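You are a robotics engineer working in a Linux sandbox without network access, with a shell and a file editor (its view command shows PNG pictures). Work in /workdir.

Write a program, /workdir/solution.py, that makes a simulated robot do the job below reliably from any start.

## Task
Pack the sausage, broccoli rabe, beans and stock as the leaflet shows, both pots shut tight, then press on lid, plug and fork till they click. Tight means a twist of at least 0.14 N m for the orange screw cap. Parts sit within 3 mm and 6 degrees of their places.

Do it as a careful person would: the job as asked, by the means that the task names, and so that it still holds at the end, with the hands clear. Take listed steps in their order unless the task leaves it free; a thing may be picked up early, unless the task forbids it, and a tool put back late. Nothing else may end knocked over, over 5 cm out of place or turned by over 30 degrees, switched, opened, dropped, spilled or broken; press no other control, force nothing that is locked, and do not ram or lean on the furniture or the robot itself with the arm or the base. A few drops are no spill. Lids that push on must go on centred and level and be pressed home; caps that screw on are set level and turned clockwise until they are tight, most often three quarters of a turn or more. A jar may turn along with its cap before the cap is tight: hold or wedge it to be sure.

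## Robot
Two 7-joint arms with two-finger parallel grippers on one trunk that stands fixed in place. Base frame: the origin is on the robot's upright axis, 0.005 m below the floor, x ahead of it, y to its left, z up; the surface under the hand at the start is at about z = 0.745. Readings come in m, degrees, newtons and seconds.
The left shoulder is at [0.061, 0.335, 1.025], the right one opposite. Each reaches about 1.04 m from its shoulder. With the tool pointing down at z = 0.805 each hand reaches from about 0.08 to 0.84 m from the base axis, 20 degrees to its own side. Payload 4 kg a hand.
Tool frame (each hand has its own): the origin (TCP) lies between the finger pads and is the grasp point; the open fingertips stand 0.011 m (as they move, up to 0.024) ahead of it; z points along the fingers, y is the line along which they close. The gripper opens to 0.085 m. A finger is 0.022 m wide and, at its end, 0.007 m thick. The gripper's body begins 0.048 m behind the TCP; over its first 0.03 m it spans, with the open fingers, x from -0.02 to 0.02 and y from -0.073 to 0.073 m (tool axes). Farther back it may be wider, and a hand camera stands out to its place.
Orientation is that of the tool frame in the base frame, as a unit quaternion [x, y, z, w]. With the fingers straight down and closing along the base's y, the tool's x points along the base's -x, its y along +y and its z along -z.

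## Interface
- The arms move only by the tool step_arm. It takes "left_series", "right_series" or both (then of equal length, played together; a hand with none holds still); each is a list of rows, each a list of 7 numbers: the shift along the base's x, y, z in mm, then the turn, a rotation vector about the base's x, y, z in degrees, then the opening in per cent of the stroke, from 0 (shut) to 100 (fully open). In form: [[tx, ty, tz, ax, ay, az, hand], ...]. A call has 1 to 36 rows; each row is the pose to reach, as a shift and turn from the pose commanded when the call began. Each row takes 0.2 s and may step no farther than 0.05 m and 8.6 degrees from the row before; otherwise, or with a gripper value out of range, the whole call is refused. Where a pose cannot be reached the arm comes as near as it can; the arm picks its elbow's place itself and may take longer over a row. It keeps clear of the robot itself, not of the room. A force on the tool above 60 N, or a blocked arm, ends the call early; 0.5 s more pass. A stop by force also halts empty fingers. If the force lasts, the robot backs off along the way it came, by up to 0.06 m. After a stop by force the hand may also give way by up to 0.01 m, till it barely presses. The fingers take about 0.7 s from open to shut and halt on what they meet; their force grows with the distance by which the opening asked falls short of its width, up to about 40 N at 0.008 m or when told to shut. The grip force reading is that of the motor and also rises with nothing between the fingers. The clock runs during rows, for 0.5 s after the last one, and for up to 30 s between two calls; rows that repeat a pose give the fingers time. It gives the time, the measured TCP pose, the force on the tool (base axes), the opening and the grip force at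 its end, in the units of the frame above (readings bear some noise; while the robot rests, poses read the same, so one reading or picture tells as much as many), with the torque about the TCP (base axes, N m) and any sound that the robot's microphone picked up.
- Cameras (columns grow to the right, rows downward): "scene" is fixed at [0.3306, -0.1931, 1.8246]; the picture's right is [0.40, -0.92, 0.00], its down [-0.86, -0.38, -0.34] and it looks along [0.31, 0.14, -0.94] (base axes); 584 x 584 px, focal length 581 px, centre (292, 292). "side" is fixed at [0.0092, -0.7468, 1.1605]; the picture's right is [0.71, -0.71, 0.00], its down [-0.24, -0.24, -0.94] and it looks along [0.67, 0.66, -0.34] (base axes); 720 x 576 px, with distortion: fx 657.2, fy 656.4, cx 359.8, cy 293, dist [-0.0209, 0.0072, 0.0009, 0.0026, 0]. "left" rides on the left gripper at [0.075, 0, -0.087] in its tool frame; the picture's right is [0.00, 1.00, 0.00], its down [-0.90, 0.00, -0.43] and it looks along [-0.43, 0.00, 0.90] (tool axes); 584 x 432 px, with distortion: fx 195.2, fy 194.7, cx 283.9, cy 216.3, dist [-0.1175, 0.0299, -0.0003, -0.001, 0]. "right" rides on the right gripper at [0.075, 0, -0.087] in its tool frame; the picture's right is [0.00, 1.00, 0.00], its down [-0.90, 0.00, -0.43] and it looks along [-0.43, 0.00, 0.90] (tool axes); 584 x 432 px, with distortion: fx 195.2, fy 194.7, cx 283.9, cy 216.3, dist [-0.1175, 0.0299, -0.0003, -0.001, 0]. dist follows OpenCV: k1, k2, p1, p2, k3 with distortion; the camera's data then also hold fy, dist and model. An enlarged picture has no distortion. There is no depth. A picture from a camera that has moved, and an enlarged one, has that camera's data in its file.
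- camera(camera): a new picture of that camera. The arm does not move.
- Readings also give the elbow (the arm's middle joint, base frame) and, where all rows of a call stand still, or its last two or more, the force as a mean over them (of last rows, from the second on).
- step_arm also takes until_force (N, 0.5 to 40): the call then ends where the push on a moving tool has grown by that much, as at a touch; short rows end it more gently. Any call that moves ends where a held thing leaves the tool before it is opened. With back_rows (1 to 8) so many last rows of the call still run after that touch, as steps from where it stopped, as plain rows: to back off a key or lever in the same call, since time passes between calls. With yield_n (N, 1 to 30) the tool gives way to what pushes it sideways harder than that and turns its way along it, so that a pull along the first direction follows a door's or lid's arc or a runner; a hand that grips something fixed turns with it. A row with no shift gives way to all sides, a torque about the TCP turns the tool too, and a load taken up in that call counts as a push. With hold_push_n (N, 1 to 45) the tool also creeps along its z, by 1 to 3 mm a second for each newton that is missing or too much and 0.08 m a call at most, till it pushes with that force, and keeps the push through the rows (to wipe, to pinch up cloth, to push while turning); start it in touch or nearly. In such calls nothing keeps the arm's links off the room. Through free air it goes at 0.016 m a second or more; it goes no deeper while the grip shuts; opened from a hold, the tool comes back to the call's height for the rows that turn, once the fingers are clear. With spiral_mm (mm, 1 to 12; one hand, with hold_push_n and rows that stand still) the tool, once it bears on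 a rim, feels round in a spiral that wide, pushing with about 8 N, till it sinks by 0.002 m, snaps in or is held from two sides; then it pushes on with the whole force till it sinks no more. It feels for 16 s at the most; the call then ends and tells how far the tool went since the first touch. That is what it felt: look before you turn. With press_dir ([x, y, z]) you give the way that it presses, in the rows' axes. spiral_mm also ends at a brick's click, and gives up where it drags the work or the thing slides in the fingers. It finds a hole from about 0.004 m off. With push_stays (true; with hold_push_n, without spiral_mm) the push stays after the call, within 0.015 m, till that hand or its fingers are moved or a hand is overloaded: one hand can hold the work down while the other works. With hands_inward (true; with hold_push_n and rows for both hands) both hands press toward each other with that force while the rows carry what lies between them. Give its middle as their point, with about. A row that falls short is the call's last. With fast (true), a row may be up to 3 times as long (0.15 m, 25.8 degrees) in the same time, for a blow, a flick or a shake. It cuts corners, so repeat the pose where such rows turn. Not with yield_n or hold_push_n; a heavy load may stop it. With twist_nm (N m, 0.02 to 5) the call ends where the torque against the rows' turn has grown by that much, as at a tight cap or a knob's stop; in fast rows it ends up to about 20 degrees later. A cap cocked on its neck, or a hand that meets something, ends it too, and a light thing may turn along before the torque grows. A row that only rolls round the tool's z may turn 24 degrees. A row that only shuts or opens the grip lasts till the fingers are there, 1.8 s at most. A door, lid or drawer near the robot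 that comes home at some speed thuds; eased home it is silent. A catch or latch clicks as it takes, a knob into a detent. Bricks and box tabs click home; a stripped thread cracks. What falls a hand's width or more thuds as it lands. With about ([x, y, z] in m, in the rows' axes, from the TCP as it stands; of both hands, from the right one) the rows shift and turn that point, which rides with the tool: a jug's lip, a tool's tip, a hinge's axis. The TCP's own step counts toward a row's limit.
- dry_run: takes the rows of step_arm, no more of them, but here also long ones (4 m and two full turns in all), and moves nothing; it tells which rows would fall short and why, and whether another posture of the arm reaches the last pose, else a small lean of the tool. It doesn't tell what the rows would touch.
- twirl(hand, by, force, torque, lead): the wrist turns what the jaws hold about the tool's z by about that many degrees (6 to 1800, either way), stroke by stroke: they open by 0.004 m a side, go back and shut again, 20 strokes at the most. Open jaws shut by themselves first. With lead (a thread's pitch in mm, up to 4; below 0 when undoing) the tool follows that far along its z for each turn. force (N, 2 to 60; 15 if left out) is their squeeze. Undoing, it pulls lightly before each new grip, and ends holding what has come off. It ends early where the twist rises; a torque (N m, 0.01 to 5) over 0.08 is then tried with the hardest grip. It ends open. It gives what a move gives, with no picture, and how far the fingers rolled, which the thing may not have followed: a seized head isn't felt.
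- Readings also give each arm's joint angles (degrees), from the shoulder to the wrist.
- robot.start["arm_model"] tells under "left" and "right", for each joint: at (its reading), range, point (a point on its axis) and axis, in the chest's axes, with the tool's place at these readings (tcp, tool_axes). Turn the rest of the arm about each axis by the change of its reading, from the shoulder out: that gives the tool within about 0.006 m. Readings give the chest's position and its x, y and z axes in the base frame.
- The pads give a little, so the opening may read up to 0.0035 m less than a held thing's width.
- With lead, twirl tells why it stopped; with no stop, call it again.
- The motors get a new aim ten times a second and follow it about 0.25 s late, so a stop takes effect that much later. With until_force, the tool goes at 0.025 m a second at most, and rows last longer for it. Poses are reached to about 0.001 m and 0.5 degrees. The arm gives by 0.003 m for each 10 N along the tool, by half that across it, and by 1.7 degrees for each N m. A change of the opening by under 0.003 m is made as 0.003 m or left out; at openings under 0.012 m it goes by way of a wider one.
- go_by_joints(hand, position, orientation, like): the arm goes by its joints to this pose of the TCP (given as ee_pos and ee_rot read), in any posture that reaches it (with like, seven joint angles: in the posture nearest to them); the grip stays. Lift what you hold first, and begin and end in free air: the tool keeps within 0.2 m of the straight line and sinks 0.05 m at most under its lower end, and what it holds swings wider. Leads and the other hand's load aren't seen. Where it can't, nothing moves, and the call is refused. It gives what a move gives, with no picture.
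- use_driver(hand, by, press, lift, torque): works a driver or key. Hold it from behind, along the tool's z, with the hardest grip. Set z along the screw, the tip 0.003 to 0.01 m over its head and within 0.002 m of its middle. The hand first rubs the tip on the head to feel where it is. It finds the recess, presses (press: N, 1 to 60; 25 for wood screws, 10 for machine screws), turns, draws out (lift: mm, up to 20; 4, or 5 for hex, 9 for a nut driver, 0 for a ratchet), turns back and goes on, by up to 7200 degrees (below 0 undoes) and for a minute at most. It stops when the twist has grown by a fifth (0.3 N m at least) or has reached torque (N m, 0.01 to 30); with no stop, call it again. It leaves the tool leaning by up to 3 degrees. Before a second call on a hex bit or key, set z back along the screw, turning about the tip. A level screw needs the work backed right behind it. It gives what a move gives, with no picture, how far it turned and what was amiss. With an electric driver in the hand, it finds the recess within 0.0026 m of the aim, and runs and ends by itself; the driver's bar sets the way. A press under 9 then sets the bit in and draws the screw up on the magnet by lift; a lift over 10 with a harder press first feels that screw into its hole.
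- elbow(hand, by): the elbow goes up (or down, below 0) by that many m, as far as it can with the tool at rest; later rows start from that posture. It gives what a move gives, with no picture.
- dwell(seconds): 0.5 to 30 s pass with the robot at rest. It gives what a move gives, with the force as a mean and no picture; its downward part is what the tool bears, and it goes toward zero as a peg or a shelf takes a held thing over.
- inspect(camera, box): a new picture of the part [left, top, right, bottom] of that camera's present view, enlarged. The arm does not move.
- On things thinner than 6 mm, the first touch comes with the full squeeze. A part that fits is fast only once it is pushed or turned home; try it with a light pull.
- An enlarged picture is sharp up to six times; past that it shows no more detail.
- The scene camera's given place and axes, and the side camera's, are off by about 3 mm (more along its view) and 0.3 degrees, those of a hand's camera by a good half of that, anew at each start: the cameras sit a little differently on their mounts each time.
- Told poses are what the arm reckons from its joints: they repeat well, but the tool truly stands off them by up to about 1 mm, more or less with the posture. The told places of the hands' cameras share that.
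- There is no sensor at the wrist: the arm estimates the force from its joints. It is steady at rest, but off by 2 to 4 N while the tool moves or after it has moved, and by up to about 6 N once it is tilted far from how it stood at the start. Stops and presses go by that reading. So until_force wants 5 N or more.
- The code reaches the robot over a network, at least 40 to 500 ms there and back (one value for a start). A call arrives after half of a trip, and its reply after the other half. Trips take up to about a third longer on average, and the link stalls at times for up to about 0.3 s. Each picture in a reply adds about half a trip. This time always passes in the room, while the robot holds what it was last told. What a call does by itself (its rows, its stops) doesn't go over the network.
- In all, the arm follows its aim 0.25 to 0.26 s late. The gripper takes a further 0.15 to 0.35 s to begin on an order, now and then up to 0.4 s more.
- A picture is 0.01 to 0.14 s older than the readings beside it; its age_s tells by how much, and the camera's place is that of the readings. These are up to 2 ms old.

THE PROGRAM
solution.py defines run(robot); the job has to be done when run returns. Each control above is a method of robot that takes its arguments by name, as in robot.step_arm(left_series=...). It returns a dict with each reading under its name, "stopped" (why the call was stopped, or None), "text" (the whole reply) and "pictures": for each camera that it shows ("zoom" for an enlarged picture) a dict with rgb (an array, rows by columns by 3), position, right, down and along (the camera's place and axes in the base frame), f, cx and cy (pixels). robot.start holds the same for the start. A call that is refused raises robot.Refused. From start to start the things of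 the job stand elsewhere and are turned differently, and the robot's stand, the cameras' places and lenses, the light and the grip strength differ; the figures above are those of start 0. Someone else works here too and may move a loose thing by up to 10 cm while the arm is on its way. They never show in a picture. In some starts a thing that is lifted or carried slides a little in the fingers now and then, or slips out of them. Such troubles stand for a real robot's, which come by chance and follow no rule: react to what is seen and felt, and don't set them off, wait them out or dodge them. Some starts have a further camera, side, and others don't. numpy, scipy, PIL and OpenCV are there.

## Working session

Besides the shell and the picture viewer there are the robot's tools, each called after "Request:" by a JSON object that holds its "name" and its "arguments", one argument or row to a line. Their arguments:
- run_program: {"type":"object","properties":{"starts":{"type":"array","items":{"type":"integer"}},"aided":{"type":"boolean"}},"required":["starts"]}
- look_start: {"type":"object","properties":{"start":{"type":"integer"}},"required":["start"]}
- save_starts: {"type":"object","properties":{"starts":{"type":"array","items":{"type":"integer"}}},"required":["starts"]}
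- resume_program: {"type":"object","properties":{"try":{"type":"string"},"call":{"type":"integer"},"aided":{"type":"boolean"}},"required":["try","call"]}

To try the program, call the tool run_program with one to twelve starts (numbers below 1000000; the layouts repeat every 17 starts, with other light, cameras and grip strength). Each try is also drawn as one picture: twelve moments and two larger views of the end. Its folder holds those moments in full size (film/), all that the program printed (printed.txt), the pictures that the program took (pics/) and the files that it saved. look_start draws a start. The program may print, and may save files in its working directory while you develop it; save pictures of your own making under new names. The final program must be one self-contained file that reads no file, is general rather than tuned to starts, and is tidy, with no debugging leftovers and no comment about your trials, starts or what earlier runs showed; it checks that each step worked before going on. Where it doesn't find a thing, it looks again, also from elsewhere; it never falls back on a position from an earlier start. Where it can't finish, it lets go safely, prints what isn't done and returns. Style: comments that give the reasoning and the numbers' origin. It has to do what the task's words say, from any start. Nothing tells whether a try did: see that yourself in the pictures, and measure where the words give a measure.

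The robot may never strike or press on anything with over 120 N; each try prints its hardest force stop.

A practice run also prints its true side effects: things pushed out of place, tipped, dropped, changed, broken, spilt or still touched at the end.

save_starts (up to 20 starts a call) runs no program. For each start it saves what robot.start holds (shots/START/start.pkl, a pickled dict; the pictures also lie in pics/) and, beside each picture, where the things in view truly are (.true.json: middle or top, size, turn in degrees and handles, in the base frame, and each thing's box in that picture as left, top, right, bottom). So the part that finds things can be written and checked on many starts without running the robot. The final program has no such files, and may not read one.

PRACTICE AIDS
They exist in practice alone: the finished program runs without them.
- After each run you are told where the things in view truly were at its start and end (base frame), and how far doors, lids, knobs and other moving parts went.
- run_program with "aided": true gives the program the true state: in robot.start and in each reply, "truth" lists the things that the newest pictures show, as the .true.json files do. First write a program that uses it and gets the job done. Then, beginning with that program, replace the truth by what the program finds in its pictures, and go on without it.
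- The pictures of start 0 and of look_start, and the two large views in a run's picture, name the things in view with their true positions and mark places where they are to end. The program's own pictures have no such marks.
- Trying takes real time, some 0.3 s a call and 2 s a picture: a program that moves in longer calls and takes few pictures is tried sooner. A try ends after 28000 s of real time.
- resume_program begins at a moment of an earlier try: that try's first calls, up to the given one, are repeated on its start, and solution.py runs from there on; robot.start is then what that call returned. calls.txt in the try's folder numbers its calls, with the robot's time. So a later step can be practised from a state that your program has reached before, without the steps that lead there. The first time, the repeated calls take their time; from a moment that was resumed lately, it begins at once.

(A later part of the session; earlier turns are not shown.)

```bash
cd /workdir && cat src/50_fit.py
```

```text
# ----------------------------------------------------------------------------- fitting outlines

def outline(view, pieces, spacing):
    """Points along the pieces' joint outline, with the way along it and the way out of it."""
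    found = []
    for piece in pieces:
        local = apply(inv(view.pose), piece)
        flat = np.float32(local[:, :2] / np.maximum(local[:, 2:], 1))
        corners = piece[cv2.convexHull(flat, returnPoints=False)[:, 0]]
        sides = np.roll(corners, -1, axis=0) - corners
        rays = (corners - view.eye) / norm(corners - view.eye, axis=1, keepdims=True)
        out = np.cross(sides, rays)
        lengths = norm(out, axis=1) + 1e-9          # as foreshortened in the picture
        marks = np.arange(spacing / 2, lengths.sum(), spacing)
        side = np.searchsorted(np.cumsum(lengths), marks)
        along, out = sides[side] / lengths[side, None], out[side] / lengths[side, None]
        points = corners[side] + along * (marks - np.cumsum(lengths)[side] + lengths[side])[:, None]
        others = view.paint([other for other in pieces if other is not piece])
        free = ~view.under(others, view.pixels(points + out))
        found.append(np.stack([points, along, out])[:, free])
    return np.concatenate(found, axis=1)


def trace(view, edge, pose, span, sharp):
    """Seeks the edge within a span to both sides of where the pose puts it: roughly by colour,
    or sharply by the steepest change. Gives points, their way out, offsets and their merit,
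    which is below zero where the point is hidden."""
    pieces = [apply(pose, piece) for piece in edge.pieces]
    spacing = np.clip(np.ptp(np.vstack(edge.pieces), axis=0).max() / 40, 0.6, 3)
    points, along, out = outline(view, pieces, spacing)
    offsets = np.arange(-16, 17) * span / 12
    sheet = points[:, None] + offsets[:, None] * out[:, None]
    colours = np.mean([view.colours(sheet + aside * spacing * along[:, None])
                       for aside in (-0.4, 0, 0.4)], axis=0)
    match = edge.colour.match(view.tones(colours))

    def sides(values, near, far):
        return [np.mean([values[:, 4 + way * k:29 + way * k] for k in range(near, far + 1)], axis=0)
                for way in (-1, 1)]

    inner, outer = sides(match, 1, 4)
    merit = outer - inner if edge.sort == "window" else inner - outer
    bright = colours.mean(2)
    level = bright.mean(1, keepdims=True) + 20
    if edge.sort == "line":
        merit = (bright[:, 4:29] - np.maximum(*sides(bright, 4, 4))) / level * 25
    elif edge.sort == "rim":
        merit = np.subtract(*sides(bright, 1, 3)) / level * 8 / view.contrast
    elif sharp and edge.sort != "patch":
        change = norm(np.subtract(*sides(colours, 1, 3)), axis=2) / level
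        merit = change * (2 + 4 * np.clip(merit.max(1, keepdims=True), 0, 1))
    weighed = merit * (1 - 0.4 * (offsets[4:29] / span) ** 2)
    top = weighed.argmax(1)
    peak = np.maximum(merit - 0.7 * merit[np.arange(len(top)), top, None], 0) * (
        np.abs(np.arange(25) - top[:, None]) < 4) + 1e-9
    shown = (view.shows(view.pixels(points)) & view.shows(view.pixels(points + 1.5 * out))
             & ~view.screened(points))
    return (points, out, peak @ offsets[4:29] / peak.sum(1),
            np.where(shown, np.clip(weighed.max(1), 0, 1), -1))


def fit(views, kind, pose, doubt, span=8):
    """Moves a pose till the thing's outline lies on the pictures' edges. Doubt is how far the
    pose may be off, along and about its length, its width and the vertical; it settles what the
    pictures leave open, mainly depth. Also gives the share of the outline in view that the pictures bear out."""
    guess = pose
    axes = np.kron(np.eye(2), turn(z=heading(pose[:3, 1]) - 90)[:3, :3])
    stiffness = axes / np.square(doubt) @ axes.T
    finest = max(1.5, 2 * min(norm(pose[:3, 3] - view.eye) / view.picture["f"] for view in views))
    stages = [(wide, False) for wide in (32, 32, 16, 16, 8, 8, 4) if wide <= span]
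    for span, sharp in stages + [(finest + 1, True), (finest, True), (finest, True)]:
        traces = [trace(view, edge, pose, span, sharp) for view in views for edge in kind.edges
                  if sharp or edge.sort != "line"]
        points, out, offset, merit = map(np.concatenate, zip(*traces))
        slopes = np.c_[out, np.radians(np.cross(points - pose[:3, 3], out))]
        step = np.zeros(6)
        # Neighbouring points err alike, so the whole outline counts as some 20 measurements.
        for scatter in np.geomspace(span, max(span / 6, 1.5 * kind.rough), 4):
            weight = np.maximum(merit, 0) ** 2 * 20 / len(merit) * (1.5 / scatter) ** 2 / (
                1 + ((offset - slopes @ step) / scatter) ** 2) ** 2
            step = np.linalg.solve(slopes.T * weight @ slopes + stiffness,
                                   slopes.T * weight @ offset + stiffness @ between(pose, guess))
        pose = moved(pose, step)
    borne = (merit > 0.3) & (np.abs(offset - slopes @ step) < finest / 4 + 1.5 * kind.rough)
    return pose, borne.sum() / max((merit >= 0).sum(), 0.2 * len(merit))


def surest(fits):
    """The first fit that is borne out beyond doubt, else the best."""
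    best = None
    for result in fits:
        best = max(best or result, result, key=lambda result: result[1])
        if best[1] > 0.9:
            break
    return best


def hunt(view, kind, pose, doubt):
    """Fits from the pose and then from all round it, as one fit may catch on a nearby edge."""
    starts = [(pose, 4)] + [(shift(*aside) @ pose, span) for span in (16, 8) for aside in [
        (0, 0, 0), *rings((9, 0), count=6)]]
    return surest(fit([view], kind, start, doubt, span) for start, span in starts)


def figure(kind, pose, paint):
    """Masks of where the thing shows its colour, and of a band round that where it should not.
    The band is widest at the ends, so that a piece of something longer is no match."""
    middle = kind.points.mean(0)
    body, *inner = kind.edges
    inside = paint([apply(pose, piece) for piece in body.pieces])
    for edge in inner:
        if edge.sort == "window":
            inside &= 1 - paint([apply(pose, piece) for piece in edge.pieces])
    size = np.ptp(kind.points[:, :2], axis=0)
    growth = np.r_[1 + np.clip(0.35 * size, 12, 40) / size, 1]
    return inside > 0, paint([apply(pose, middle + (piece - middle) * growth)
                              for piece in body.pieces]) > inside


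def likeness(view, kind, pose):
    """How well the colours bear the pose out, from 0 to 1."""
    means = []
    for mask in figure(kind, pose, view.paint):
        match = kind.edges[0].colour.match(view.tones(view.rgb[mask & (view.covered == 0)]))
        means.append(match.sum() / max(len(match), 0.4 * mask.sum(), 1))
    return means[0] - means[1]


def facing(view, kind, pose, doubt, span):
    """Fits a thing, each way round if its colour leaves that in doubt."""
    def clarity(result):
        merit = np.concatenate([trace(view, edge, result[0], 2.0, True)[3]
                                for edge in kind.marks or kind.edges])
        return np.where(merit < 0, 0.3, merit).mean() + (kind not in (BOX, LID)) * result[1]

    ways = (2 if kind in (BOX, LID, FORK, BOARD) else
            kind.period // 45 if kind.upright and not kind.upright.period else 1)
    return max((fit([view], kind, pose @ turn(z=kind.period * way / ways), doubt, span)
                for way in range(ways)), key=clarity)


def leaning(view, kind, pose):
    """Poses that look much like this one: of a thing that fell and came to rest on something."""
    middle = shift(z=kind.height / 2)
    sight = view.eye - (pose @ middle)[:3, 3]
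    for rise, slope in [(0, 0), (25, 0), (50, 0)] + [(15, 25), (30, 50)] * any(kind.tips):
        for side in range(0, 360 if slope else 1, 180 if kind.period else 60):
            yield (shift(*sight * rise / sight[2]) @ pose @ middle
                   @ turn(*apply(turn(z=side), [0, slope, 0])) @ inv(middle))


def candidates(view, kind, middle, radius, count, angles):
    """Rough poses where the thing may stand within a radius of the middle, the best first.
    The picture is laid flat at the thing's own height and matched with its figure at each turn."""
    size = np.ptp(kind.points[:, :2], axis=0).max()
    cell = max(2.0, size / 70)
    height = middle[2] + kind.points[:, 2].mean()
    half = int(0.8 * size / cell) + 8
    steps = np.arange(-radius - half * cell, radius + half * cell, cell)
    xs, ys = np.meshgrid(middle[0] + steps, middle[1] + steps)
    sheet = np.stack([xs, ys, np.full_like(xs, height)], -1)
    pixels = view.pixels(sheet.reshape(-1, 3))
    shown = view.shows(pixels).reshape(xs.shape)
    match = np.where(shown, kind.edges[0].colour.match(view.tones(view.colours(sheet))), 0.25)

    def paint(pieces):
        mask = np.zeros((2 * half + 1,) * 2, np.uint8)
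        for piece in pieces:
            rays = piece - view.eye
            flat = (view.eye + rays * (height - view.eye[2]) / rays[:, 2:] - middle)[:, :2]
            cv2.fillConvexPoly(mask, cv2.convexHull(np.int32((flat / cell + half).round())), 1)
        return mask

    best, turns = np.zeros(xs.shape), np.zeros(xs.shape)
    for angle in angles or range(0, kind.period or 1, 6):
        inside, band = figure(kind, shift(*middle) @ turn(z=angle), paint)
        pattern = inside / inside.sum() - band / max(band.sum(), 1)
        score = cv2.filter2D(np.float32(match), -1, np.float32(pattern))
        turns[score > best] = angle
        best = np.maximum(best, score)
    best *= view.under(view.table, pixels).reshape(xs.shape)
    best *= np.hypot(xs - middle[0], ys - middle[1]) < radius
    poses = []
    while len(poses) < count and best.max() > 0.2:
        peak = np.unravel_index(best.argmax(), best.shape)
        poses.append(shift(xs[peak], ys[peak], middle[2]) @ turn(z=turns[peak]))
        best[distance(apply(inv(poses[-1]), sheet.reshape(-1, 3)) * [1, 1, 0], kind.solids[:2])
             .reshape(xs.shape) < 15] = 0
    return poses


def seek(view, kinds, middle, radius, count=1, angles=None, least=0.25, closer=None):
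    """The likeliest so many things of these kinds, on the level of the middle. Closer gives an
    enlarged picture of a candidate, in which to judge it."""
    roughs = itertools.zip_longest(*[
        [(kind, pose) for pose in candidates(view, kind, np.asarray(middle), radius, count + 3,
                                             angles)] for kind in kinds])
    rated = []

    def best(least):
        things = []
        for score, thing in sorted(rated, key=lambda pair: -pair[0]):
            if score > least and all(apart(thing.pose, other.pose) > 25 for other in things):
                things.append(thing)
        return things[:count]

    for rivals in roughs:
        for kind, rough in filter(None, rivals):
            close, size = closer(kind, rough) if closer else view, np.ptp(kind.points)
            pose, support = facing(close, kind, rough, (20, 20, 0.5, 0.01, 0.01, 20),
                                   8 if size < 150 else 16 if size < 300 else 32)
            rated.append((likeness(close, kind, pose) * (0.5 + support) - 0.1 * bool(kind.upright),
                          Thing(kind, pose)))
        if len(best(0.8)) == count:     # nothing but the thing sought scores over 0.45
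            break
    return best(least)
```

```bash
cd /workdir && cat src/60_bench.py
```

```text
# ------------------------------------------------------------------------- the bench, and plans

@dataclass
class Grip:
    hold: Hold
    pose: np.ndarray        # the tool's, in the part's axes
    cost: float = 0


@dataclass
class Plan:
    """A grip, and the poses in which the part is taken and left. These are turned so that the
    grip suits them, which makes no odds to a part that is round or alike at both ends."""
    cost: float
    arm: Arm
    grip: Grip
    take: np.ndarray
    leave: np.ndarray
    goal: np.ndarray        # where the part is to end, whichever way round


@lru_cache(maxsize=None)
def grips(kind, placing):
    """The ways to hold a kind of part, the best first. The hand leans only about the line along
    which the jaws close, so that the pads stay flat on the part; it then pivots on the pads' lower
    corner. With the camera underneath it can't lean as far."""
    found = []
    for hold, pitch in itertools.product(HOLDS[kind], (0, -10, 10, -20, 20, -30, 30, -45, 45, -60)):
        corner = np.sign(pitch) * PAD_HALF
        hand = (shift(corner * (1 - abs(pitch) / 65), 0, hold.tip) @ turn(y=pitch) @ DOWN
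                @ shift(-corner, 0, -tip_ahead(hold.width)))
        if abs(pitch) <= hold.pitch or not placing:
            found += [Grip(hold, shift(along, hold.aside) @ turn(z=hold.angle + end) @ hand,
                           hold.cost + abs(pitch) / 5 + 2 * ((rank + 1) // 2))
                      for rank, along in enumerate(hold.shifts)
                      for end in range(0, kind.period or 1, 180)]
    return sorted(found, key=lambda grip: grip.cost)


@lru_cache(maxsize=None)
def symmetries(kind, leaving):
    """Costs and turns that leave a part as it was. A sausage may also be rolled a little, and a
    bundle stood on the edge of its foot, from where it falls flat."""
    rolls = [(0, np.eye(4))]
    if kind is SAUSAGE:
        rolls += [(abs(roll) / 4, shift(z=12.5) @ turn(x=roll) @ shift(z=-12.5))
                  for roll in (-7, 7, -14, 14)]
    if kind is BUNDLE and leaving:
        rolls += [(5, shift(z=2.7) @ turn(x=roll)) for roll in (-8, 8)]
    costs, turns = zip(*[(cost, turn(z=angle) @ roll) for cost, roll in rolls
                         for angle in range(0, 360, kind.period or 15)])
    return np.array(costs), np.array(turns)


def nearest(arms, pose):
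    return min(arms, key=lambda arm: arm.polar(pose)[1])


class Bench:
    """What is known of the table and the things on it."""

    def __init__(self):
        self.level = 740.0      # the table top, until a hand camera has measured it
        self.things = []        # all that is not packed, the box too
        self.packed = []        # places that are filled
        self.ghosts = []        # what the scene camera showed and a close look did not
        self.overview = None    # the last scene picture with the arms out of the way

    def all(self, kind):
        return [thing for thing in self.things if kind in (thing.kind, thing.kind.upright)]

    @property
    def box(self):
        return self.all(BOX)[0]

    @property
    def top(self):
        """What a carried part has to pass over."""
        return self.level + max([RIM] + [place.pose[2, 3] + place.kind.height
                                         for place in self.packed])

    def wanted(self, kind):
        return sum(place.kind is kind and place not in self.packed for place in PLACES)

    def box_sign(self):
        """What shows where the box stands, and its pose on the box."""
        if not self.wanted(LID):
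            return LID, shift(z=LID_TOP - 12.7)
        return BOX if self.wanted(DIVIDER) else DIVIDED_BOX, np.eye(4)

    def in_box(self, thing):
        x, y, _ = apply(inv(self.box.pose), thing.pose[:3, 3])
        return thing.kind is not BOX and abs(x) < 126 and abs(y) < 88

    def move_box(self, pose):
        """Takes in the box's new pose; what lies in it or on it has gone along."""
        change = pose @ inv(self.box.pose)
        for thing in [self.box, *filter(self.in_box, self.things)]:
            thing.pose = change @ thing.pose

    def add(self, thing, eye):
        """Takes in a thing seen from afar. If it stands on something, it is nearer along the line
        of sight than it seemed."""
        if thing.kind in HOLDS and thing.kind not in (LID, DIVIDER):
            ground, sight = self.ground(thing), eye - thing.pose[:3, 3]
            rise = max(np.median(ground), ground.mean()) - self.level
            thing.pose = shift(*sight * rise / sight[2]) @ thing.pose
        self.things.append(thing)

    def lose(self, thing, how):
        """Forgets where a thing is, and gives the setback to raise."""
        self.things.remove(thing)
        self.ghosts.append(thing)
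        return Setback(f"the {thing.kind.name} {how}")

    def haunted(self, thing):
        """Whether a close look has twice failed to find such a thing at its spot."""
        return sum(ghost.kind is thing.kind and apart(ghost.pose, thing.pose) < 15
                   for ghost in self.ghosts) > 1

    def misfit(self, thing, place):
        """How far a part is from a place, as a share of the task's 3 mm and 6 degrees. A sausage
        may roll 2.3 mm to a rail whatever is done, so that counts for less."""
        off = between(place.pose, inv(self.box.pose) @ thing.pose @ min(
            symmetries(thing.kind, False)[1][:360 // (thing.kind.period or 15)],
            key=lambda spin: -(thing.pose @ spin)[:3, 0] @ (self.box.pose @ place.pose)[:3, 0]))
        off *= [1, 0.7, 1, 0, 1, 1] if thing.kind is SAUSAGE else [1] * 5 + [thing.kind.period > 0]
        return max(norm(off[:2]) / 3, norm(off[3:]) / 6, (off[2] - place.proud) / 3)

    def others(self, but):
        contents = [Thing(place.kind, self.box.pose @ place.pose) for place in self.packed]
        return [thing for thing in self.things + contents if thing is not but]

    def mask(self, view, but=None):
        """Leaves all that is known out of a picture, but for what is under the box lid: something
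        may lie over that."""
        for thing in self.others(but):
            if thing in self.things or self.wanted(LID):
                view.cover(thing.kind, thing.pose)
        return view

    def clearance(self, points, others):
        """The least distance from the points to the other things, up to 30 mm."""
        least = 30.0
        for thing in others:
            local = apply(inv(thing.pose), points)
            low, high = thing.kind.bounds
            near = local[((local > low - least) & (local < high + least)).all(1)]
            if len(near):
                least = min(least, distance(near, thing.kind.solids).min())
                if least < -1:
                    break
        return least

    def ground(self, thing):
        """The level of what lies under a thing, at points all round it."""
        points = apply(thing.pose, thing.kind.shell * 1.1)
        levels = np.full(len(points), self.level)
        for other in self.others(thing):
            if other.kind in (BOARD, LID, BOX):
                base = other.kind.solids[0]
                over = distance(apply(inv(other.pose), points) * [1, 1, 0] + [0, 0, 1], [base]) < 0
                levels[over] = np.maximum(levels[over], other.pose[2, 3] + base[2] + base[5])
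        return levels

    def screens(self, kind):
        """What may hide a thing's outline from a hand camera."""
        if kind is DIVIDED_BOX:     # the food
            return [(self.box.pose, [block((-122, 122), (-85, 85), (0, 40))])]
        if kind in (BOX, LID):
            return []
        return [(self.box.pose, WALLS)] + [
            (thing.pose, thing.kind.solids) for thing in self.others(None)
            if thing.kind is RACK or thing.kind is DIVIDER and thing not in self.things]

    def room(self, tool, gap, others):
        """The hand's clearance. The table may come close, as its height is well known."""
        points = apply(tool, hand_points(round(gap)))
        lowest = apply(tool, hand_points(round(max(gap - 8, 0))))[:, 2].min()
        return -99 if min(lowest, points[:, 2].min()) < self.level + 0.7 else self.clearance(
            points, others)

    def stance(self, arm, kind, grip, pose, others, leaving, spare):
        """(cost, stance) of the best way to have the part at a pose in this grip, or None.
        To take a part the jaws want more room, as its spot is less sure than its place."""
        hold, best = grip.hold, None
        gap = min(hold.free + (0 if leaving else 2), STROKE)
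        sweeps = (0, -CAP_START / 2, -CAP_START) if leaving and kind is CAP else (0,)
        others = [other for other in others
                  if apart(other.pose, pose) < 170 + norm(other.kind.bounds[1][:2])]
        if not kind.period and tilt(pose) > 3:      # of a tipped one, start with its y level
            pose = pose @ turn(z=heading(pose[2, :2]))
        costs, turns = symmetries(kind, leaving)
        if kind.upright and tilt(pose @ kind.rest) < 1:     # it is being stood up
            costs, turns = symmetries(kind.upright, False)
            turns = kind.rest @ turns @ inv(kind.rest)
        tools = np.array([pose @ turns @ turn(z=sweep) @ grip.pose for sweep in sweeps])
        costs = (costs + np.abs(arm.twist(tools[0])) / 60
                 + np.maximum(norm(arm.wrist(tools[0]), axis=1) - 600, 0) / 60)
        if apart(arm.aim, pose) < 60:       # a hand that is there already should not swing round
            cos = (np.einsum("nij,ij->n", tools[0][:, :3, :3], arm.aim[:3, :3]) - 1) / 2
            costs = costs + np.minimum(np.degrees(np.arccos(np.clip(cos, -1, 1))) / 10, 4)
        for index in sorted(np.flatnonzero(arm.reaches(tools, HOVER, spare).all(0)),
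                            key=costs.item):
            for drop in hold.drops if leaving else (0,):
                cost = costs[index] + drop / 2
                if best and cost >= best[0]:
                    break
                room = min(self.room(shift(z=drop) @ tool, gap, others) for tool in tools[:, index])
                cost += max((2 if leaving else 7) - room, 0)
                if room > 0.3 and (not best or cost < best[0]):
                    best = cost, shift(z=drop) @ pose @ turns[index]
        return best

    def plan(self, arms, thing, goal, placing, spare=6.0):
        """The best plan to bring a thing to a pose in one grip, or None."""
        others, best = self.others(thing), None
        for grip, arm in itertools.product(grips(thing.kind, placing), arms):
            if best and grip.cost >= best.cost:
                break
            take = self.stance(arm, thing.kind, grip, thing.pose, others, False, spare)
            leave = take and self.stance(arm, thing.kind, grip, goal, others, True, spare / 2)
            if leave and (not best or grip.cost + take[0] + leave[0] < best.cost):
                best = Plan(grip.cost + take[0] + leave[0], arm, grip, take[1], leave[1], goal)
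        return best

    def spots(self, thing, kind):
        """(clearance, pose) for the free spots to set a thing down: on the board, or where the
        scene picture shows the table or showed a part."""
        if kind is LID:       # too large for those, but it lies well across the open box
            return [(30, self.box.pose @ shift(z=RIM) @ turn(z=angle))
                    for angle in (-45, 45, -90, 90, -135, 135)]
        if kind is DIVIDER:   # it stands nowhere but in its rack
            return [(30, rack.pose @ slot) for rack in self.all(RACK) for slot in IN_RACK
                    if all(apart(rack.pose @ slot, other.pose) > 15
                           for other in self.all(DIVIDER) if other is not thing)]
        others = self.others(thing)
        view, found = self.overview, []
        margin = 1 + 8 / kind.bounds[1] * [1, 1, 0]
        for x, y, angle in grid(range(250, 800, 25), range(-550, 551, 25),
                                range(0, min(kind.period, 180) or 1, 45)):
            pose = shift(x, y, self.level) @ turn(z=angle + heading(thing.pose[:3, 0]))
            foot = apply(pose, kind.shell[::4] * margin)
            boards = [board for board in self.all(BOARD) if distance(
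                apply(inv(board.pose), foot + [0, 0, 6]), BOARD.solids).max() < 0]
            if boards:
                pose, foot = shift(z=BOARD.height) @ pose, foot + [0, 0, BOARD.height]
            bare = (WOOD if boards else BLUE).match(view.tones(view.colours(foot[None])))[0] > 0.3
            if (bare | view.under(view.covered, view.pixels(foot))).mean() < 0.95:
                continue
            room = self.clearance(apply(pose, kind.shell),
                                  [other for other in others if other not in boards])
            if room > 10:
                found += [(room, pose @ turn(z=end))
                          for end in range(0, kind.period or 1, 180)]
        return found

    def relay(self, arms, thing, goal):
        """A plan that brings a thing to a free spot from which it can go on to its goal: for
        the other hand to take it, or for a new grip. A fallen part is stood up there, the hand
        leaning one way to take it and the other to leave it; failing that, it is laid down so
        that it can be. The lid may have to be turned round by stages."""
        def awkward(spot):
            return max(abs(nearest(arms, end).polar(spot[1])[1] - 500)
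                       for end in (thing.pose, goal)) - 8 * spot[0]

        def by_way_of(kind, onward):
            spots = [pose for _, pose in sorted(self.spots(thing, kind), key=awkward)]
            plans = []
            for spot in spots[:12] + spots[12::len(spots) // 80 * 2 + 1]:
                then = onward(Thing(kind, spot))
                first = then and self.plan(
                    arms, thing, spot if kind is thing.kind else spot @ inv(thing.kind.rest), False)
                if first:
                    first.cost += then.cost + 6
                    plans.append(first)
                    if len(plans) == 4:
                        break
            return min(plans, key=lambda plan: plan.cost, default=None)

        rest, kind = self.without(thing), thing.kind
        if kind.upright is DIVIDER:
            return by_way_of(kind, lambda part: rest.plan_hand_over(arms, part, goal))
        plan = by_way_of(kind.upright or kind, lambda part: rest.plan(arms, part, goal, True, 12))
        if not plan and kind.upright:
            return by_way_of(kind, lambda part: rest.plan(arms, part, part.pose @ inv(kind.rest),
                                                          False, 25))
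        if not plan and kind is LID:
            return next(filter(None, (self.plan(arms, thing, spot, False)
                                      for _, spot in self.spots(thing, LID))), None)
        return plan

    def plan_hand_over(self, arms, thing, goal):
        """A plan to hold a fallen divider out to the other hand. It can be taken only by its
        edges and put in its slots only by its faces. Each hand leans 45 degrees to its side,
        in front of the box, where the table is under them."""
        x, y = self.box.pose[:2, 3]
        plans = []
        for (giver, taker), grip in itertools.product((arms, arms[::-1]), grips(thing.kind, True)):
            take = self.stance(giver, thing.kind, grip, thing.pose, self.others(thing), False, 0)
            offer = (shift(x - 170, np.clip(y, -180, 180), self.level + 150)
                     @ turn(x=-45 * giver.outward))
            if take and giver.reaches(offer @ grip.pose) and taker.polar(goal)[1] < 850:
                plans.append(Plan(grip.cost + take[0] + taker.polar(goal)[1] / 20, giver, grip,
                                  take[1], offer, offer))
        return min(plans, key=lambda plan: plan.cost, default=None)

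    def choose(self, arms, places):
        """The next move toward filling one of these places: a thing, a plan, and the place,
        which is None if the thing only goes to a free spot for now. A part that lies astray in
        the box goes first, as it is in the others' way."""
        pairs = [(thing, place) for place in places for thing in self.all(place.kind)]
        moves = []
        for thing, place in [pair for pair in pairs if self.in_box(pair[0])] or pairs:
            goal = self.box.pose @ place.pose
            plan = (self.plan_hand_over(arms, thing, goal) if thing.kind.upright is DIVIDER else
                    None if thing.kind.upright else self.plan(arms, thing, goal, True))
            cost = (plan.cost if plan else 100) + self.in_box(thing) * apart(thing.pose, goal)
            moves.append((cost, thing, plan, place))
        _, thing, plan, place = min(moves, key=lambda move: move[0])
        # A bundle's outline does not tell how it is tipped, so off an edge it first goes on the flat.
        ground = self.ground(thing)
        if plan and thing.kind is BUNDLE and np.percentile(ground, 40) < ground.max():
            plan.cost += 100
        if not plan or plan.cost > 12 and not self.in_box(thing):
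            relay = self.relay(arms, thing, self.box.pose @ place.pose)
            if relay and (not plan or relay.cost < plan.cost):
                return thing, relay, None
        return thing, plan, place

    def plan_slide(self, arms, goal):
        """A plan to slide the box to a pose; its contents go along."""
        kind, on_box = self.box_sign()
        kind = LID if kind is LID else BOX
        take, leave = self.box.pose @ on_box, goal @ on_box
        others = [thing for thing in self.others(self.box) if thing.kind is not kind]
        plans = [Plan(grip.cost + abs(arm.twist(take @ grip.pose)) / 60, arm, grip, take, leave, goal)
                 for grip, arm in itertools.product(grips(kind, True), arms)
                 if arm.reaches(np.array([take, leave]) @ grip.pose, HOVER, 4).all()
                 and self.room(take @ grip.pose, min(grip.hold.free + 8, STROKE), others) > 2]
        return min(plans, key=lambda plan: plan.cost, default=None)

    def without(self, thing):
        bench = copy.copy(self)
        bench.things = [other for other in self.things if other is not thing]
        return bench

    def effort(self, arms, box):
        """What the remaining work in and right beside the box would cost, were it to stand there.
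        What can't be got at counts 100."""
        def cost_of(part, arms, others, leaving):
            return next((grip.cost + way[0] for grip in grips(part.kind, True)
                         for arm in arms if (way := self.stance(
                             arm, part.kind, grip, part.pose, others, leaving, 5))), 100)

        others = self.all(LEAFLET) + [Thing(BOX, box)]
        total = sum(cost_of(part, arms, others + self.all(BOARD), False)
                    for part in self.all(SAUSAGE) + self.all(FORK)
                    if self.clearance(apply(part.pose, part.kind.shell), others) < 25)
        for place in PLACES:
            part = Thing(place.kind, box @ place.pose)
            if place not in self.packed:
                total += cost_of(part, arms, others, True)
            others.append(part)
        return total

    def handier(self, arms):
        """A pose nearer the robot to which the box can slide so that more of its places come
        within reach, or None. Short slides are preferred: they need not be undone."""
        box = self.box
        best = (self.effort(arms, box.pose) - 50, None)
        if best[0] < 50:
            return None
        others = [thing for thing in self.things if thing is not box]
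        for far, side, angle in grid((25, 42, 70, 100), (0, -30, 30, -60, 60), (0, -10, 10, -22, 22)):
            way = np.r_[apply(turn(z=heading(-box.pose[:2, 3]) + side), [far, 0, 0]), 0, 0, angle]
            if all(self.clearance(apply(moved(box.pose, way * share), BOX.shell), others) > 7 * share
                   for share in (1, 0.65, 0.3)) and self.plan_slide(arms, moved(box.pose, way)):
                pose = moved(box.pose, way)
                cost = self.effort(arms, pose) + abs(angle) / 3 + 25 * (far > STRAY)
                best = min(best, (cost, pose), key=lambda pair: pair[0])
        return best[1]
```

```bash
cd /workdir && sed -n 1,330p src/70_job.py
```

```text
# ------------------------------------------------------------------------------------- the job

FLAT = (8, 8, 1.2, 0.05, 0.05, 8)       # doubt in the pose of a thing that stands on known ground
SURE = 0.55                             # the least share of an outline that a picture must bear out
CLEAR = 0.8                             # false fits reach up to 0.7, true ones mostly over 0.9


class Job:
    def __init__(self, robot):
        self.robot = robot
        self.arms = [Arm(robot, side) for side in ("left", "right")]
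        self.eyes = {arm: Camera(robot, arm.side, arm) for arm in self.arms}
        self.scene = Camera(robot, "scene")
        self.bench = Bench()
        self.calibrated = []
        self.load = None            # (arm, thing) while a thing is held
        self.in_hand = None         # that thing's pose in the tool's axes
        self.flaws = {}             # for each place, whether its part had to be left off it
        self.box_home = None        # where the box stood before the robot drew it nearer

    # ---- moving about

    def travel(self, arm, goal):
        """Brings the hand to the goal, over all things and round the leaflet."""
        points = hand_points(round(arm.opening))[::3]
        if self.load and self.load[0] is arm:
            points = np.vstack([points, apply(self.in_hand, self.load[1].kind.shell)])
        below = max(pose[2, 3] - apply(pose, points)[:, 2].min() for pose in (arm.aim, goal))
        leaflets = self.bench.all(LEAFLET)
        for inward in (0, 60, 120, 200):
            poses = arm.route(goal, self.bench.top + 12 + below, inward)
            rooms = [self.bench.clearance(apply(pose, points), leaflets) for pose in poses]
            if min(rooms) >= min(15, rooms[0] - 2, rooms[-1] - 2):
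                break
        if not arm.follow(poses) and arm.reading["stopped"]:
            raise Setback(f"the {arm.side} arm was stopped: {arm.reading['stopped']}")
        arm.raise_elbow()
        if norm(between(arm.aim, goal)) > 1 and not arm.line(goal):
            raise Setback(f"the {arm.side} arm falls short")

    def park(self, arms):
        for arm in arms:
            if norm(between(arm.aim, arm.home)) > 20:
                self.travel(arm, arm.home)
                arm.unwind()

    def go(self, arm, goal):
        self.park([other for other in self.arms if other is not arm])
        way = between(arm.aim, goal)
        if norm(way[:2]) > 15 or norm(way[3:]) > 12:
            self.travel(arm, goal)
        elif norm(way) > 0.2:
            arm.line(goal)

    def look_down(self, arm, point, height):
        """A wide picture from above a point. The camera is pitched by 25 degrees on the hand."""
        azimuth, radius = arm.polar(shift(*point))[:2]
        poses = [arm.from_polar(azimuth, radius, self.bench.level + height, 0, pitch, 0)
                 for pitch in (-25, -10, 10, -40, -50)]
        self.go(arm, next((pose for pose in poses if arm.reaches(pose)),
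                          arm.within_reach(poses[-1 if radius > 500 else 2])))
        return self.eyes[arm].look(rings((1.5 * height, point[2]), at=point))

    # ---- seeing

    def look_at(self, arm, kind, pose, margin=8):
        view = self.eyes[arm].look(apply(pose, kind.points), margin)
        view.screens = self.bench.screens(kind)
        return view

    def calibrate(self, arm):
        """Finds how a hand camera truly sits, which is some mm off the told place: its shift
        from the finger pads, seen against the box's pale floor, its tilt from the level rim."""
        if arm in self.calibrated:
            return
        camera, box = self.eyes[arm], self.bench.box
        arm.jaws(60)
        wide = self.look_down(arm, box.pose[:3, 3], 125)
        camera.balance(wide)
        tool = camera.stood
        pads = Kind("pads", [Edge(DARK, [
            apply(shift(z=tip_ahead(arm.gap) - 15.2) @ turn(x=90),
                  slab(PAD_HALF, 15, 3.5, side * arm.gap / 2, side * (arm.gap / 2 + PAD_THICK)))
            for side in (-1, 1)])], [])
        close = camera.look(apply(tool, pads.points), 8)
        close.covered[:] = 0
        pose = box.pose
        for _ in range(3):
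            seen, pad_support = fit([close], pads, tool, (5, 5, 5, 0.01, 0.01, 0.2))
            wide.place(tool @ inv(seen) @ wide.pose)
            pose, support = hunt(wide, BOX, levelled(pose), (15, 15, 15, 0.3, 0.3, 5))
            wide.place(moved(tool, np.r_[0, 0, 0, -lean(pose[:3, 2])]) @ inv(tool) @ wide.pose)
            close.place(wide.pose)
        if support < CLEAR or pad_support < SURE:
            raise self.bench.lose(box, "does not show clearly")
        camera.error = inv(tool) @ wide.pose @ inv(camera.mount)
        box.pose = facing(wide, BOX, levelled(pose), FLAT, 4)[0]
        self.calibrated.append(arm)
        self.bench.level += (box.pose[2, 3] - self.bench.level) / len(self.calibrated)

    def overlook(self):
        """The scene picture with the arms out of the way."""
        self.park(self.arms)
        view = self.scene.look()
        self.scene.balance(view)
        view.keep_to_table(self.bench.level)
        return view

    def enlarge(self, kind, pose):
        return self.scene.look(apply(pose, kind.points), 25)

    def survey(self):
        """Finds all that is not packed yet in the scene picture. What is found is masked out,
        so the plainest things come first. The box's walls hide what lies in it."""
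        bench = self.bench
        view = bench.overview = self.overlook()
        self.find_box(view, self.enlarge)
        bench.things = [thing for thing in bench.things
                        if thing.kind in (BOX, RACK, LEAFLET) or bench.in_box(thing)
                        or likeness(view, thing.kind, thing.pose) > 0.5]
        bench.mask(view)
        for kind in (LEAFLET, LID, DIVIDER, BOARD, POT_LID, CAP, PLUG, BUNDLE, SAUSAGE, STOCK,
                     BEANS, FORK, RING):
            count = (bench.wanted(kind) if kind in HOLDS else 1) - len(bench.all(kind))
            for thing in self.spot(view, kind, count) if count > 0 else []:
                bench.add(thing, view.eye)
                view.cover(thing.kind, thing.pose)

    def spot(self, view, kind, count):
        """So many things of a kind, as the scene picture shows them."""
        def closer(kind, pose):
            return bench.mask(self.enlarge(kind, pose))

        bench = self.bench
        middle = np.array([600, 0, bench.level])
        if kind is LEAFLET:
            box = bench.box.pose
            behind = box[:3, 1] * np.sign(box[0, 1])
            return seek(view, [kind], box[:3, 3] + 170 * behind, 200,
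                        angles=list(heading(behind) + np.arange(-48, 49, 6)))
        if kind is DIVIDER and count == 2:
            for rack in seek(view, [RACK], middle, 750, least=0.45, closer=closer):
                bench.things = [thing for thing in bench.things if thing.kind is not RACK] + [rack]
                return [Thing(kind, rack.pose @ slot) for slot in IN_RACK]
        spare = sum(ghost.kind in postures(kind) for ghost in bench.ghosts) // 2
        found = seek(view, postures(kind), middle, 750, count + spare, closer=closer)
        return [thing for thing in found if not bench.haunted(thing)][:count]

    def find_box(self, view, closer=None):
        """Seeks the box anew, as far as someone may have moved it; once it is shut, its lid.
        It keeps its sense of which end is which, as the contents hide the marks."""
        box = self.bench.box
        kind, on_box = self.bench.box_sign()
        for seen in seek(view, [kind], (box.pose @ on_box)[:3, 3], 140, least=0.45, closer=closer):
            pose = seen.pose @ inv(on_box) @ turn(z=180 * (seen.pose[:3, 0] @ box.pose[:3, 0] < 0))
            if norm(between(box.pose, pose) * [1, 1, 0, 0, 0, 2]) > 10:
                self.bench.move_box(pose)
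            return True
        return False

    def sweep(self, kind):
        """Looks for a thing with the hand cameras: in the box, then all over the table."""
        stations = [box.pose[[1, 0, 2], 3] for box in self.bench.all(BOX)]
        for y, x, level in [*stations, *grid((0, -300, 300, -600, 600), (400, 700),
                                             [self.bench.level])]:
            arm = nearest(self.arms, shift(x, y))
            view = self.look_down(arm, (x, y, level), 210)
            if arm not in self.calibrated:
                self.eyes[arm].balance(view)
            view.keep_to_table(level)
            for thing in seek(self.bench.mask(view), postures(kind), (x, y, level), 250, least=0.45):
                if not self.bench.haunted(thing):
                    return self.bench.add(thing, view.eye)
        raise Setback(f"the {kind.name} is nowhere to be seen")

    def measure_box(self, arm):
        """Measures the box from where the hand is, so that the arm's own error drops out."""
        box = self.bench.box
        kind, on_box = self.bench.box_sign()
        view = self.look_at(arm, kind, box.pose @ on_box)
        if self.load:
            view.cover(self.load[1].kind, self.eyes[arm].stood @ self.in_hand)
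        for lid in self.bench.all(LID):     # the rim shows through it, at half the contrast
            if self.bench.in_box(lid) or self.load == (arm, lid):
                kind, view.contrast = BOX, 0.45
        pose, support = hunt(view, kind, box.pose @ on_box, FLAT)
        if support > SURE:
            self.bench.move_box(levelled(pose) @ inv(on_box))
        return support > SURE

    def measure(self, arm, thing):
        """Measures a loose thing from above it. Gives the picture and the doubt that is left.
        Its size tells its height to some 3 mm; if that puts it flat on known ground, the ground
        tells it better."""
        def doubt_in(kind):
            if kind is DIVIDER and not bench.in_box(thing):
                return np.array(FLAT)       # the rack holds it so
            return np.r_[12, 12, 15, np.maximum(np.multiply(kind.tips, 8), 0.05), 20]

        kind, bench = thing.kind, self.bench
        view = self.look_at(arm, kind, thing.pose, 14)
        pose, support = surest(facing(view, kind, thing.pose, doubt_in(kind), span)
                               for span in (8, 16))
        if support < CLEAR and kind is not LID:
            wider = bench.mask(self.look_at(arm, kind, thing.pose, 40), thing)
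            for other in postures(kind):
                for rough in candidates(wider, other, thing.pose[:3, 3], 40, 1, None):
                    rough = facing(wider, other, rough, FLAT, 8)[0]
                    found = surest(fit([wider], other, guess, 2.5 * doubt_in(other), 16)
                                   for guess in leaning(wider, other, rough))
                    if found[1] > max(support + 0.05, CLEAR - 0.1):
                        view, kind, (pose, support) = wider, other, found
        if support < SURE or likeness(view, kind, pose) < 0.2:
            raise bench.lose(thing, "is not where it was seen")
        thing.kind, thing.pose = kind, pose
        foot, sight = apply(pose, kind.shell[kind.shell[:, 2] == 0])[:, 2], view.eye - pose[:3, 3]
        grounds = np.unique(bench.ground(thing))
        for ground in grounds if kind is not DIVIDER and np.ptp(foot) < 8 else ():
            if abs(max(pose[2, 3], grounds[0]) - ground) < 4 + 3 * kind.rough:
                flat = shift(*sight * (ground - pose[2, 3]) / sight[2]) @ levelled(pose)
                flat, borne = fit([view], kind, flat, FLAT, 4)
                if borne > support - 0.2:
                    thing.pose = flat
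                    return view, FLAT
        return view, doubt_in(kind)

    def measure_load(self):
        """Measures how the held thing sits in the fingers; it may have slid, most likely
        straight down. The jaws leave it free only along their pads and about the line between
        them. As they vouch that it is there, a faint outline will do."""
        arm, thing = self.load
        view = self.look_at(arm, thing.kind, arm.pose @ self.in_hand)
        tool = self.eyes[arm].stood
        pivot = 0.05 if thing.kind is BUNDLE else 1.2
        pose, support = fit([view], thing.kind, tool @ self.in_hand, (1, 0.4, 3, 0.3, pivot, 0.7), 8)
        if support < CLEAR:
            wider = fit([view], thing.kind, tool @ self.in_hand, (4, 1, 8, 1, 6 * pivot, 3), 16)
            if wider[1] > support + 0.25:
                pose, support = wider
        if support < 0.3 or not arm.holds():
            raise Setback(f"the {thing.kind.name} does not sit in the fingers")
        self.in_hand = inv(tool) @ pose

    def check(self, arm, thing, place):
        """Measures a part that was left in its place, and the box, which may have been nudged.
        The box lid hides the box."""
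        if thing.kind is not LID:
            self.measure_box(arm)
        goal = self.bench.box.pose @ place.pose
        view = self.look_at(arm, thing.kind, goal, 10)
        doubt = (6, 6, 3, 3, 3, 6) if place.push or place.kind is CAP else (6, 6, 0.7, 0.1, 0.1, 6)
        for doubt, span in ((doubt, 8), ((12, 12, 8, 0.1, 10, 15), 16)):
            thing.pose, support = fit([view], thing.kind, goal, doubt, span)
            if support > SURE:
                return
        if not thing.clicked:
            raise self.bench.lose(thing, "does not show in its place")

    # ---- handling

    def pick(self, thing, plan, replan):
        """Takes the thing. Gives the plan as made anew after a close look, or None if that look
        calls for another move altogether."""
        arm, kind, bench = plan.arm, thing.kind, self.bench
        arm.jaws(plan.grip.hold.width + 24)
        self.go(arm, arm.within_reach(shift(z=HOVER) @ plan.take @ plan.grip.pose))
        first, doubt = self.measure(arm, thing)
        thing.pose[2, 3] = max(thing.pose[2, 3], bench.level)
        plan = thing.kind is kind and replan()
        if not plan or plan.arm is not arm:
            return None
        tool, stance = plan.take @ plan.grip.pose, inv(thing.pose) @ plan.take
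        arm.jaws(max((min(plan.grip.hold.free + more, STROKE) for more in (20, 12, 6, 2)),
                     key=lambda gap: min(bench.room(tool, gap, bench.others(thing)), 2)))
        self.go(arm, shift(z=HOVER) @ tool)
        if not arm.lower(shift(z=4) @ tool, 0):
            raise Setback(f"something is in the way of the fingers at the {kind.name}")
        # A last look: someone may just have moved it, and two pictures tell its height.
        second = self.look_at(arm, kind, thing.pose)
        if fit([second], kind, thing.pose, doubt, 4)[1] < SURE - 0.15:
            raise bench.lose(thing, "has been moved")
        thing.pose = fit([first, second], kind, thing.pose, doubt, 4)[0]
        thing.pose[2, 3] = max(thing.pose[2, 3], bench.level)
        arm.lower(thing.pose @ stance @ plan.grip.pose, 3)
        if not arm.grip(plan.grip.hold):
            raise Setback(f"the jaws missed the {kind.name}")
        self.load, self.in_hand = (arm, thing), inv(plan.grip.pose)
        thing.pose = thing.pose @ stance
        return plan

    def let_go(self):
        (arm, thing), self.load = self.load, None
        thing.pose = arm.pose @ self.in_hand
        arm.jaws(arm.hold.free)
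        arm.rise(HOVER)

    def hover(self, leave):
        """Carries the load to above where it is to be left, clear of the box and all in it."""
        arm = self.load[0]
        lift = max(self.bench.top + 12 - leave[2, 3], 45 if self.load[1].kind is LID else 25)
        self.go(arm, arm.within_reach(shift(z=lift) @ leave @ inv(self.in_hand)))

    def set_down(self, leave):
        arm = self.load[0]
        self.hover(leave)
        arm.lower(shift(z=-1) @ leave @ inv(self.in_hand), 10)
        self.let_go()

    def hand_over(self, offer, place):
        """Passes a divider that is held by its edges to the other hand, which takes it by its
        faces. Gives the way round in which that hand can put it in its place."""
        (giver, thing), bench = self.load, self.bench
        taker = next(arm for arm in self.arms if arm is not giver)
        self.go(giver, offer @ inv(self.in_hand))
        pose = offer @ turn(z=90 - 90 * giver.outward) @ thing.kind.rest     # its top to the taker
        pose = pose @ turn(z=180 * (pose[0, 0] < 0))
        goal, ways = bench.box.pose @ place.pose, []
        for grip in grips(DIVIDER, True):
            hands = (apply(giver.aim, hand_points(52))[::4, None]
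                     - apply(pose @ grip.pose, hand_points(24))[::4])
            way = bench.stance(taker, DIVIDER, grip, goal, bench.others(thing), True, 3)
            if way and taker.reaches(pose @ grip.pose):
                ways.append((grip.cost + way[0] - norm(hands, axis=2).min(), grip, way[1]))
        if not ways:
            raise Setback("the other hand can't take the divider over")
        _, grip, leave = min(ways, key=lambda way: way[0])
        taker.jaws(24)
        self.travel(taker, pose @ grip.pose @ shift(z=-HOVER))
        pose, support = fit([self.eyes[taker].look(apply(pose, DIVIDER.points), 8)], DIVIDER, pose,
                            (2, 2, 2, 0.5, 2, 2))
```

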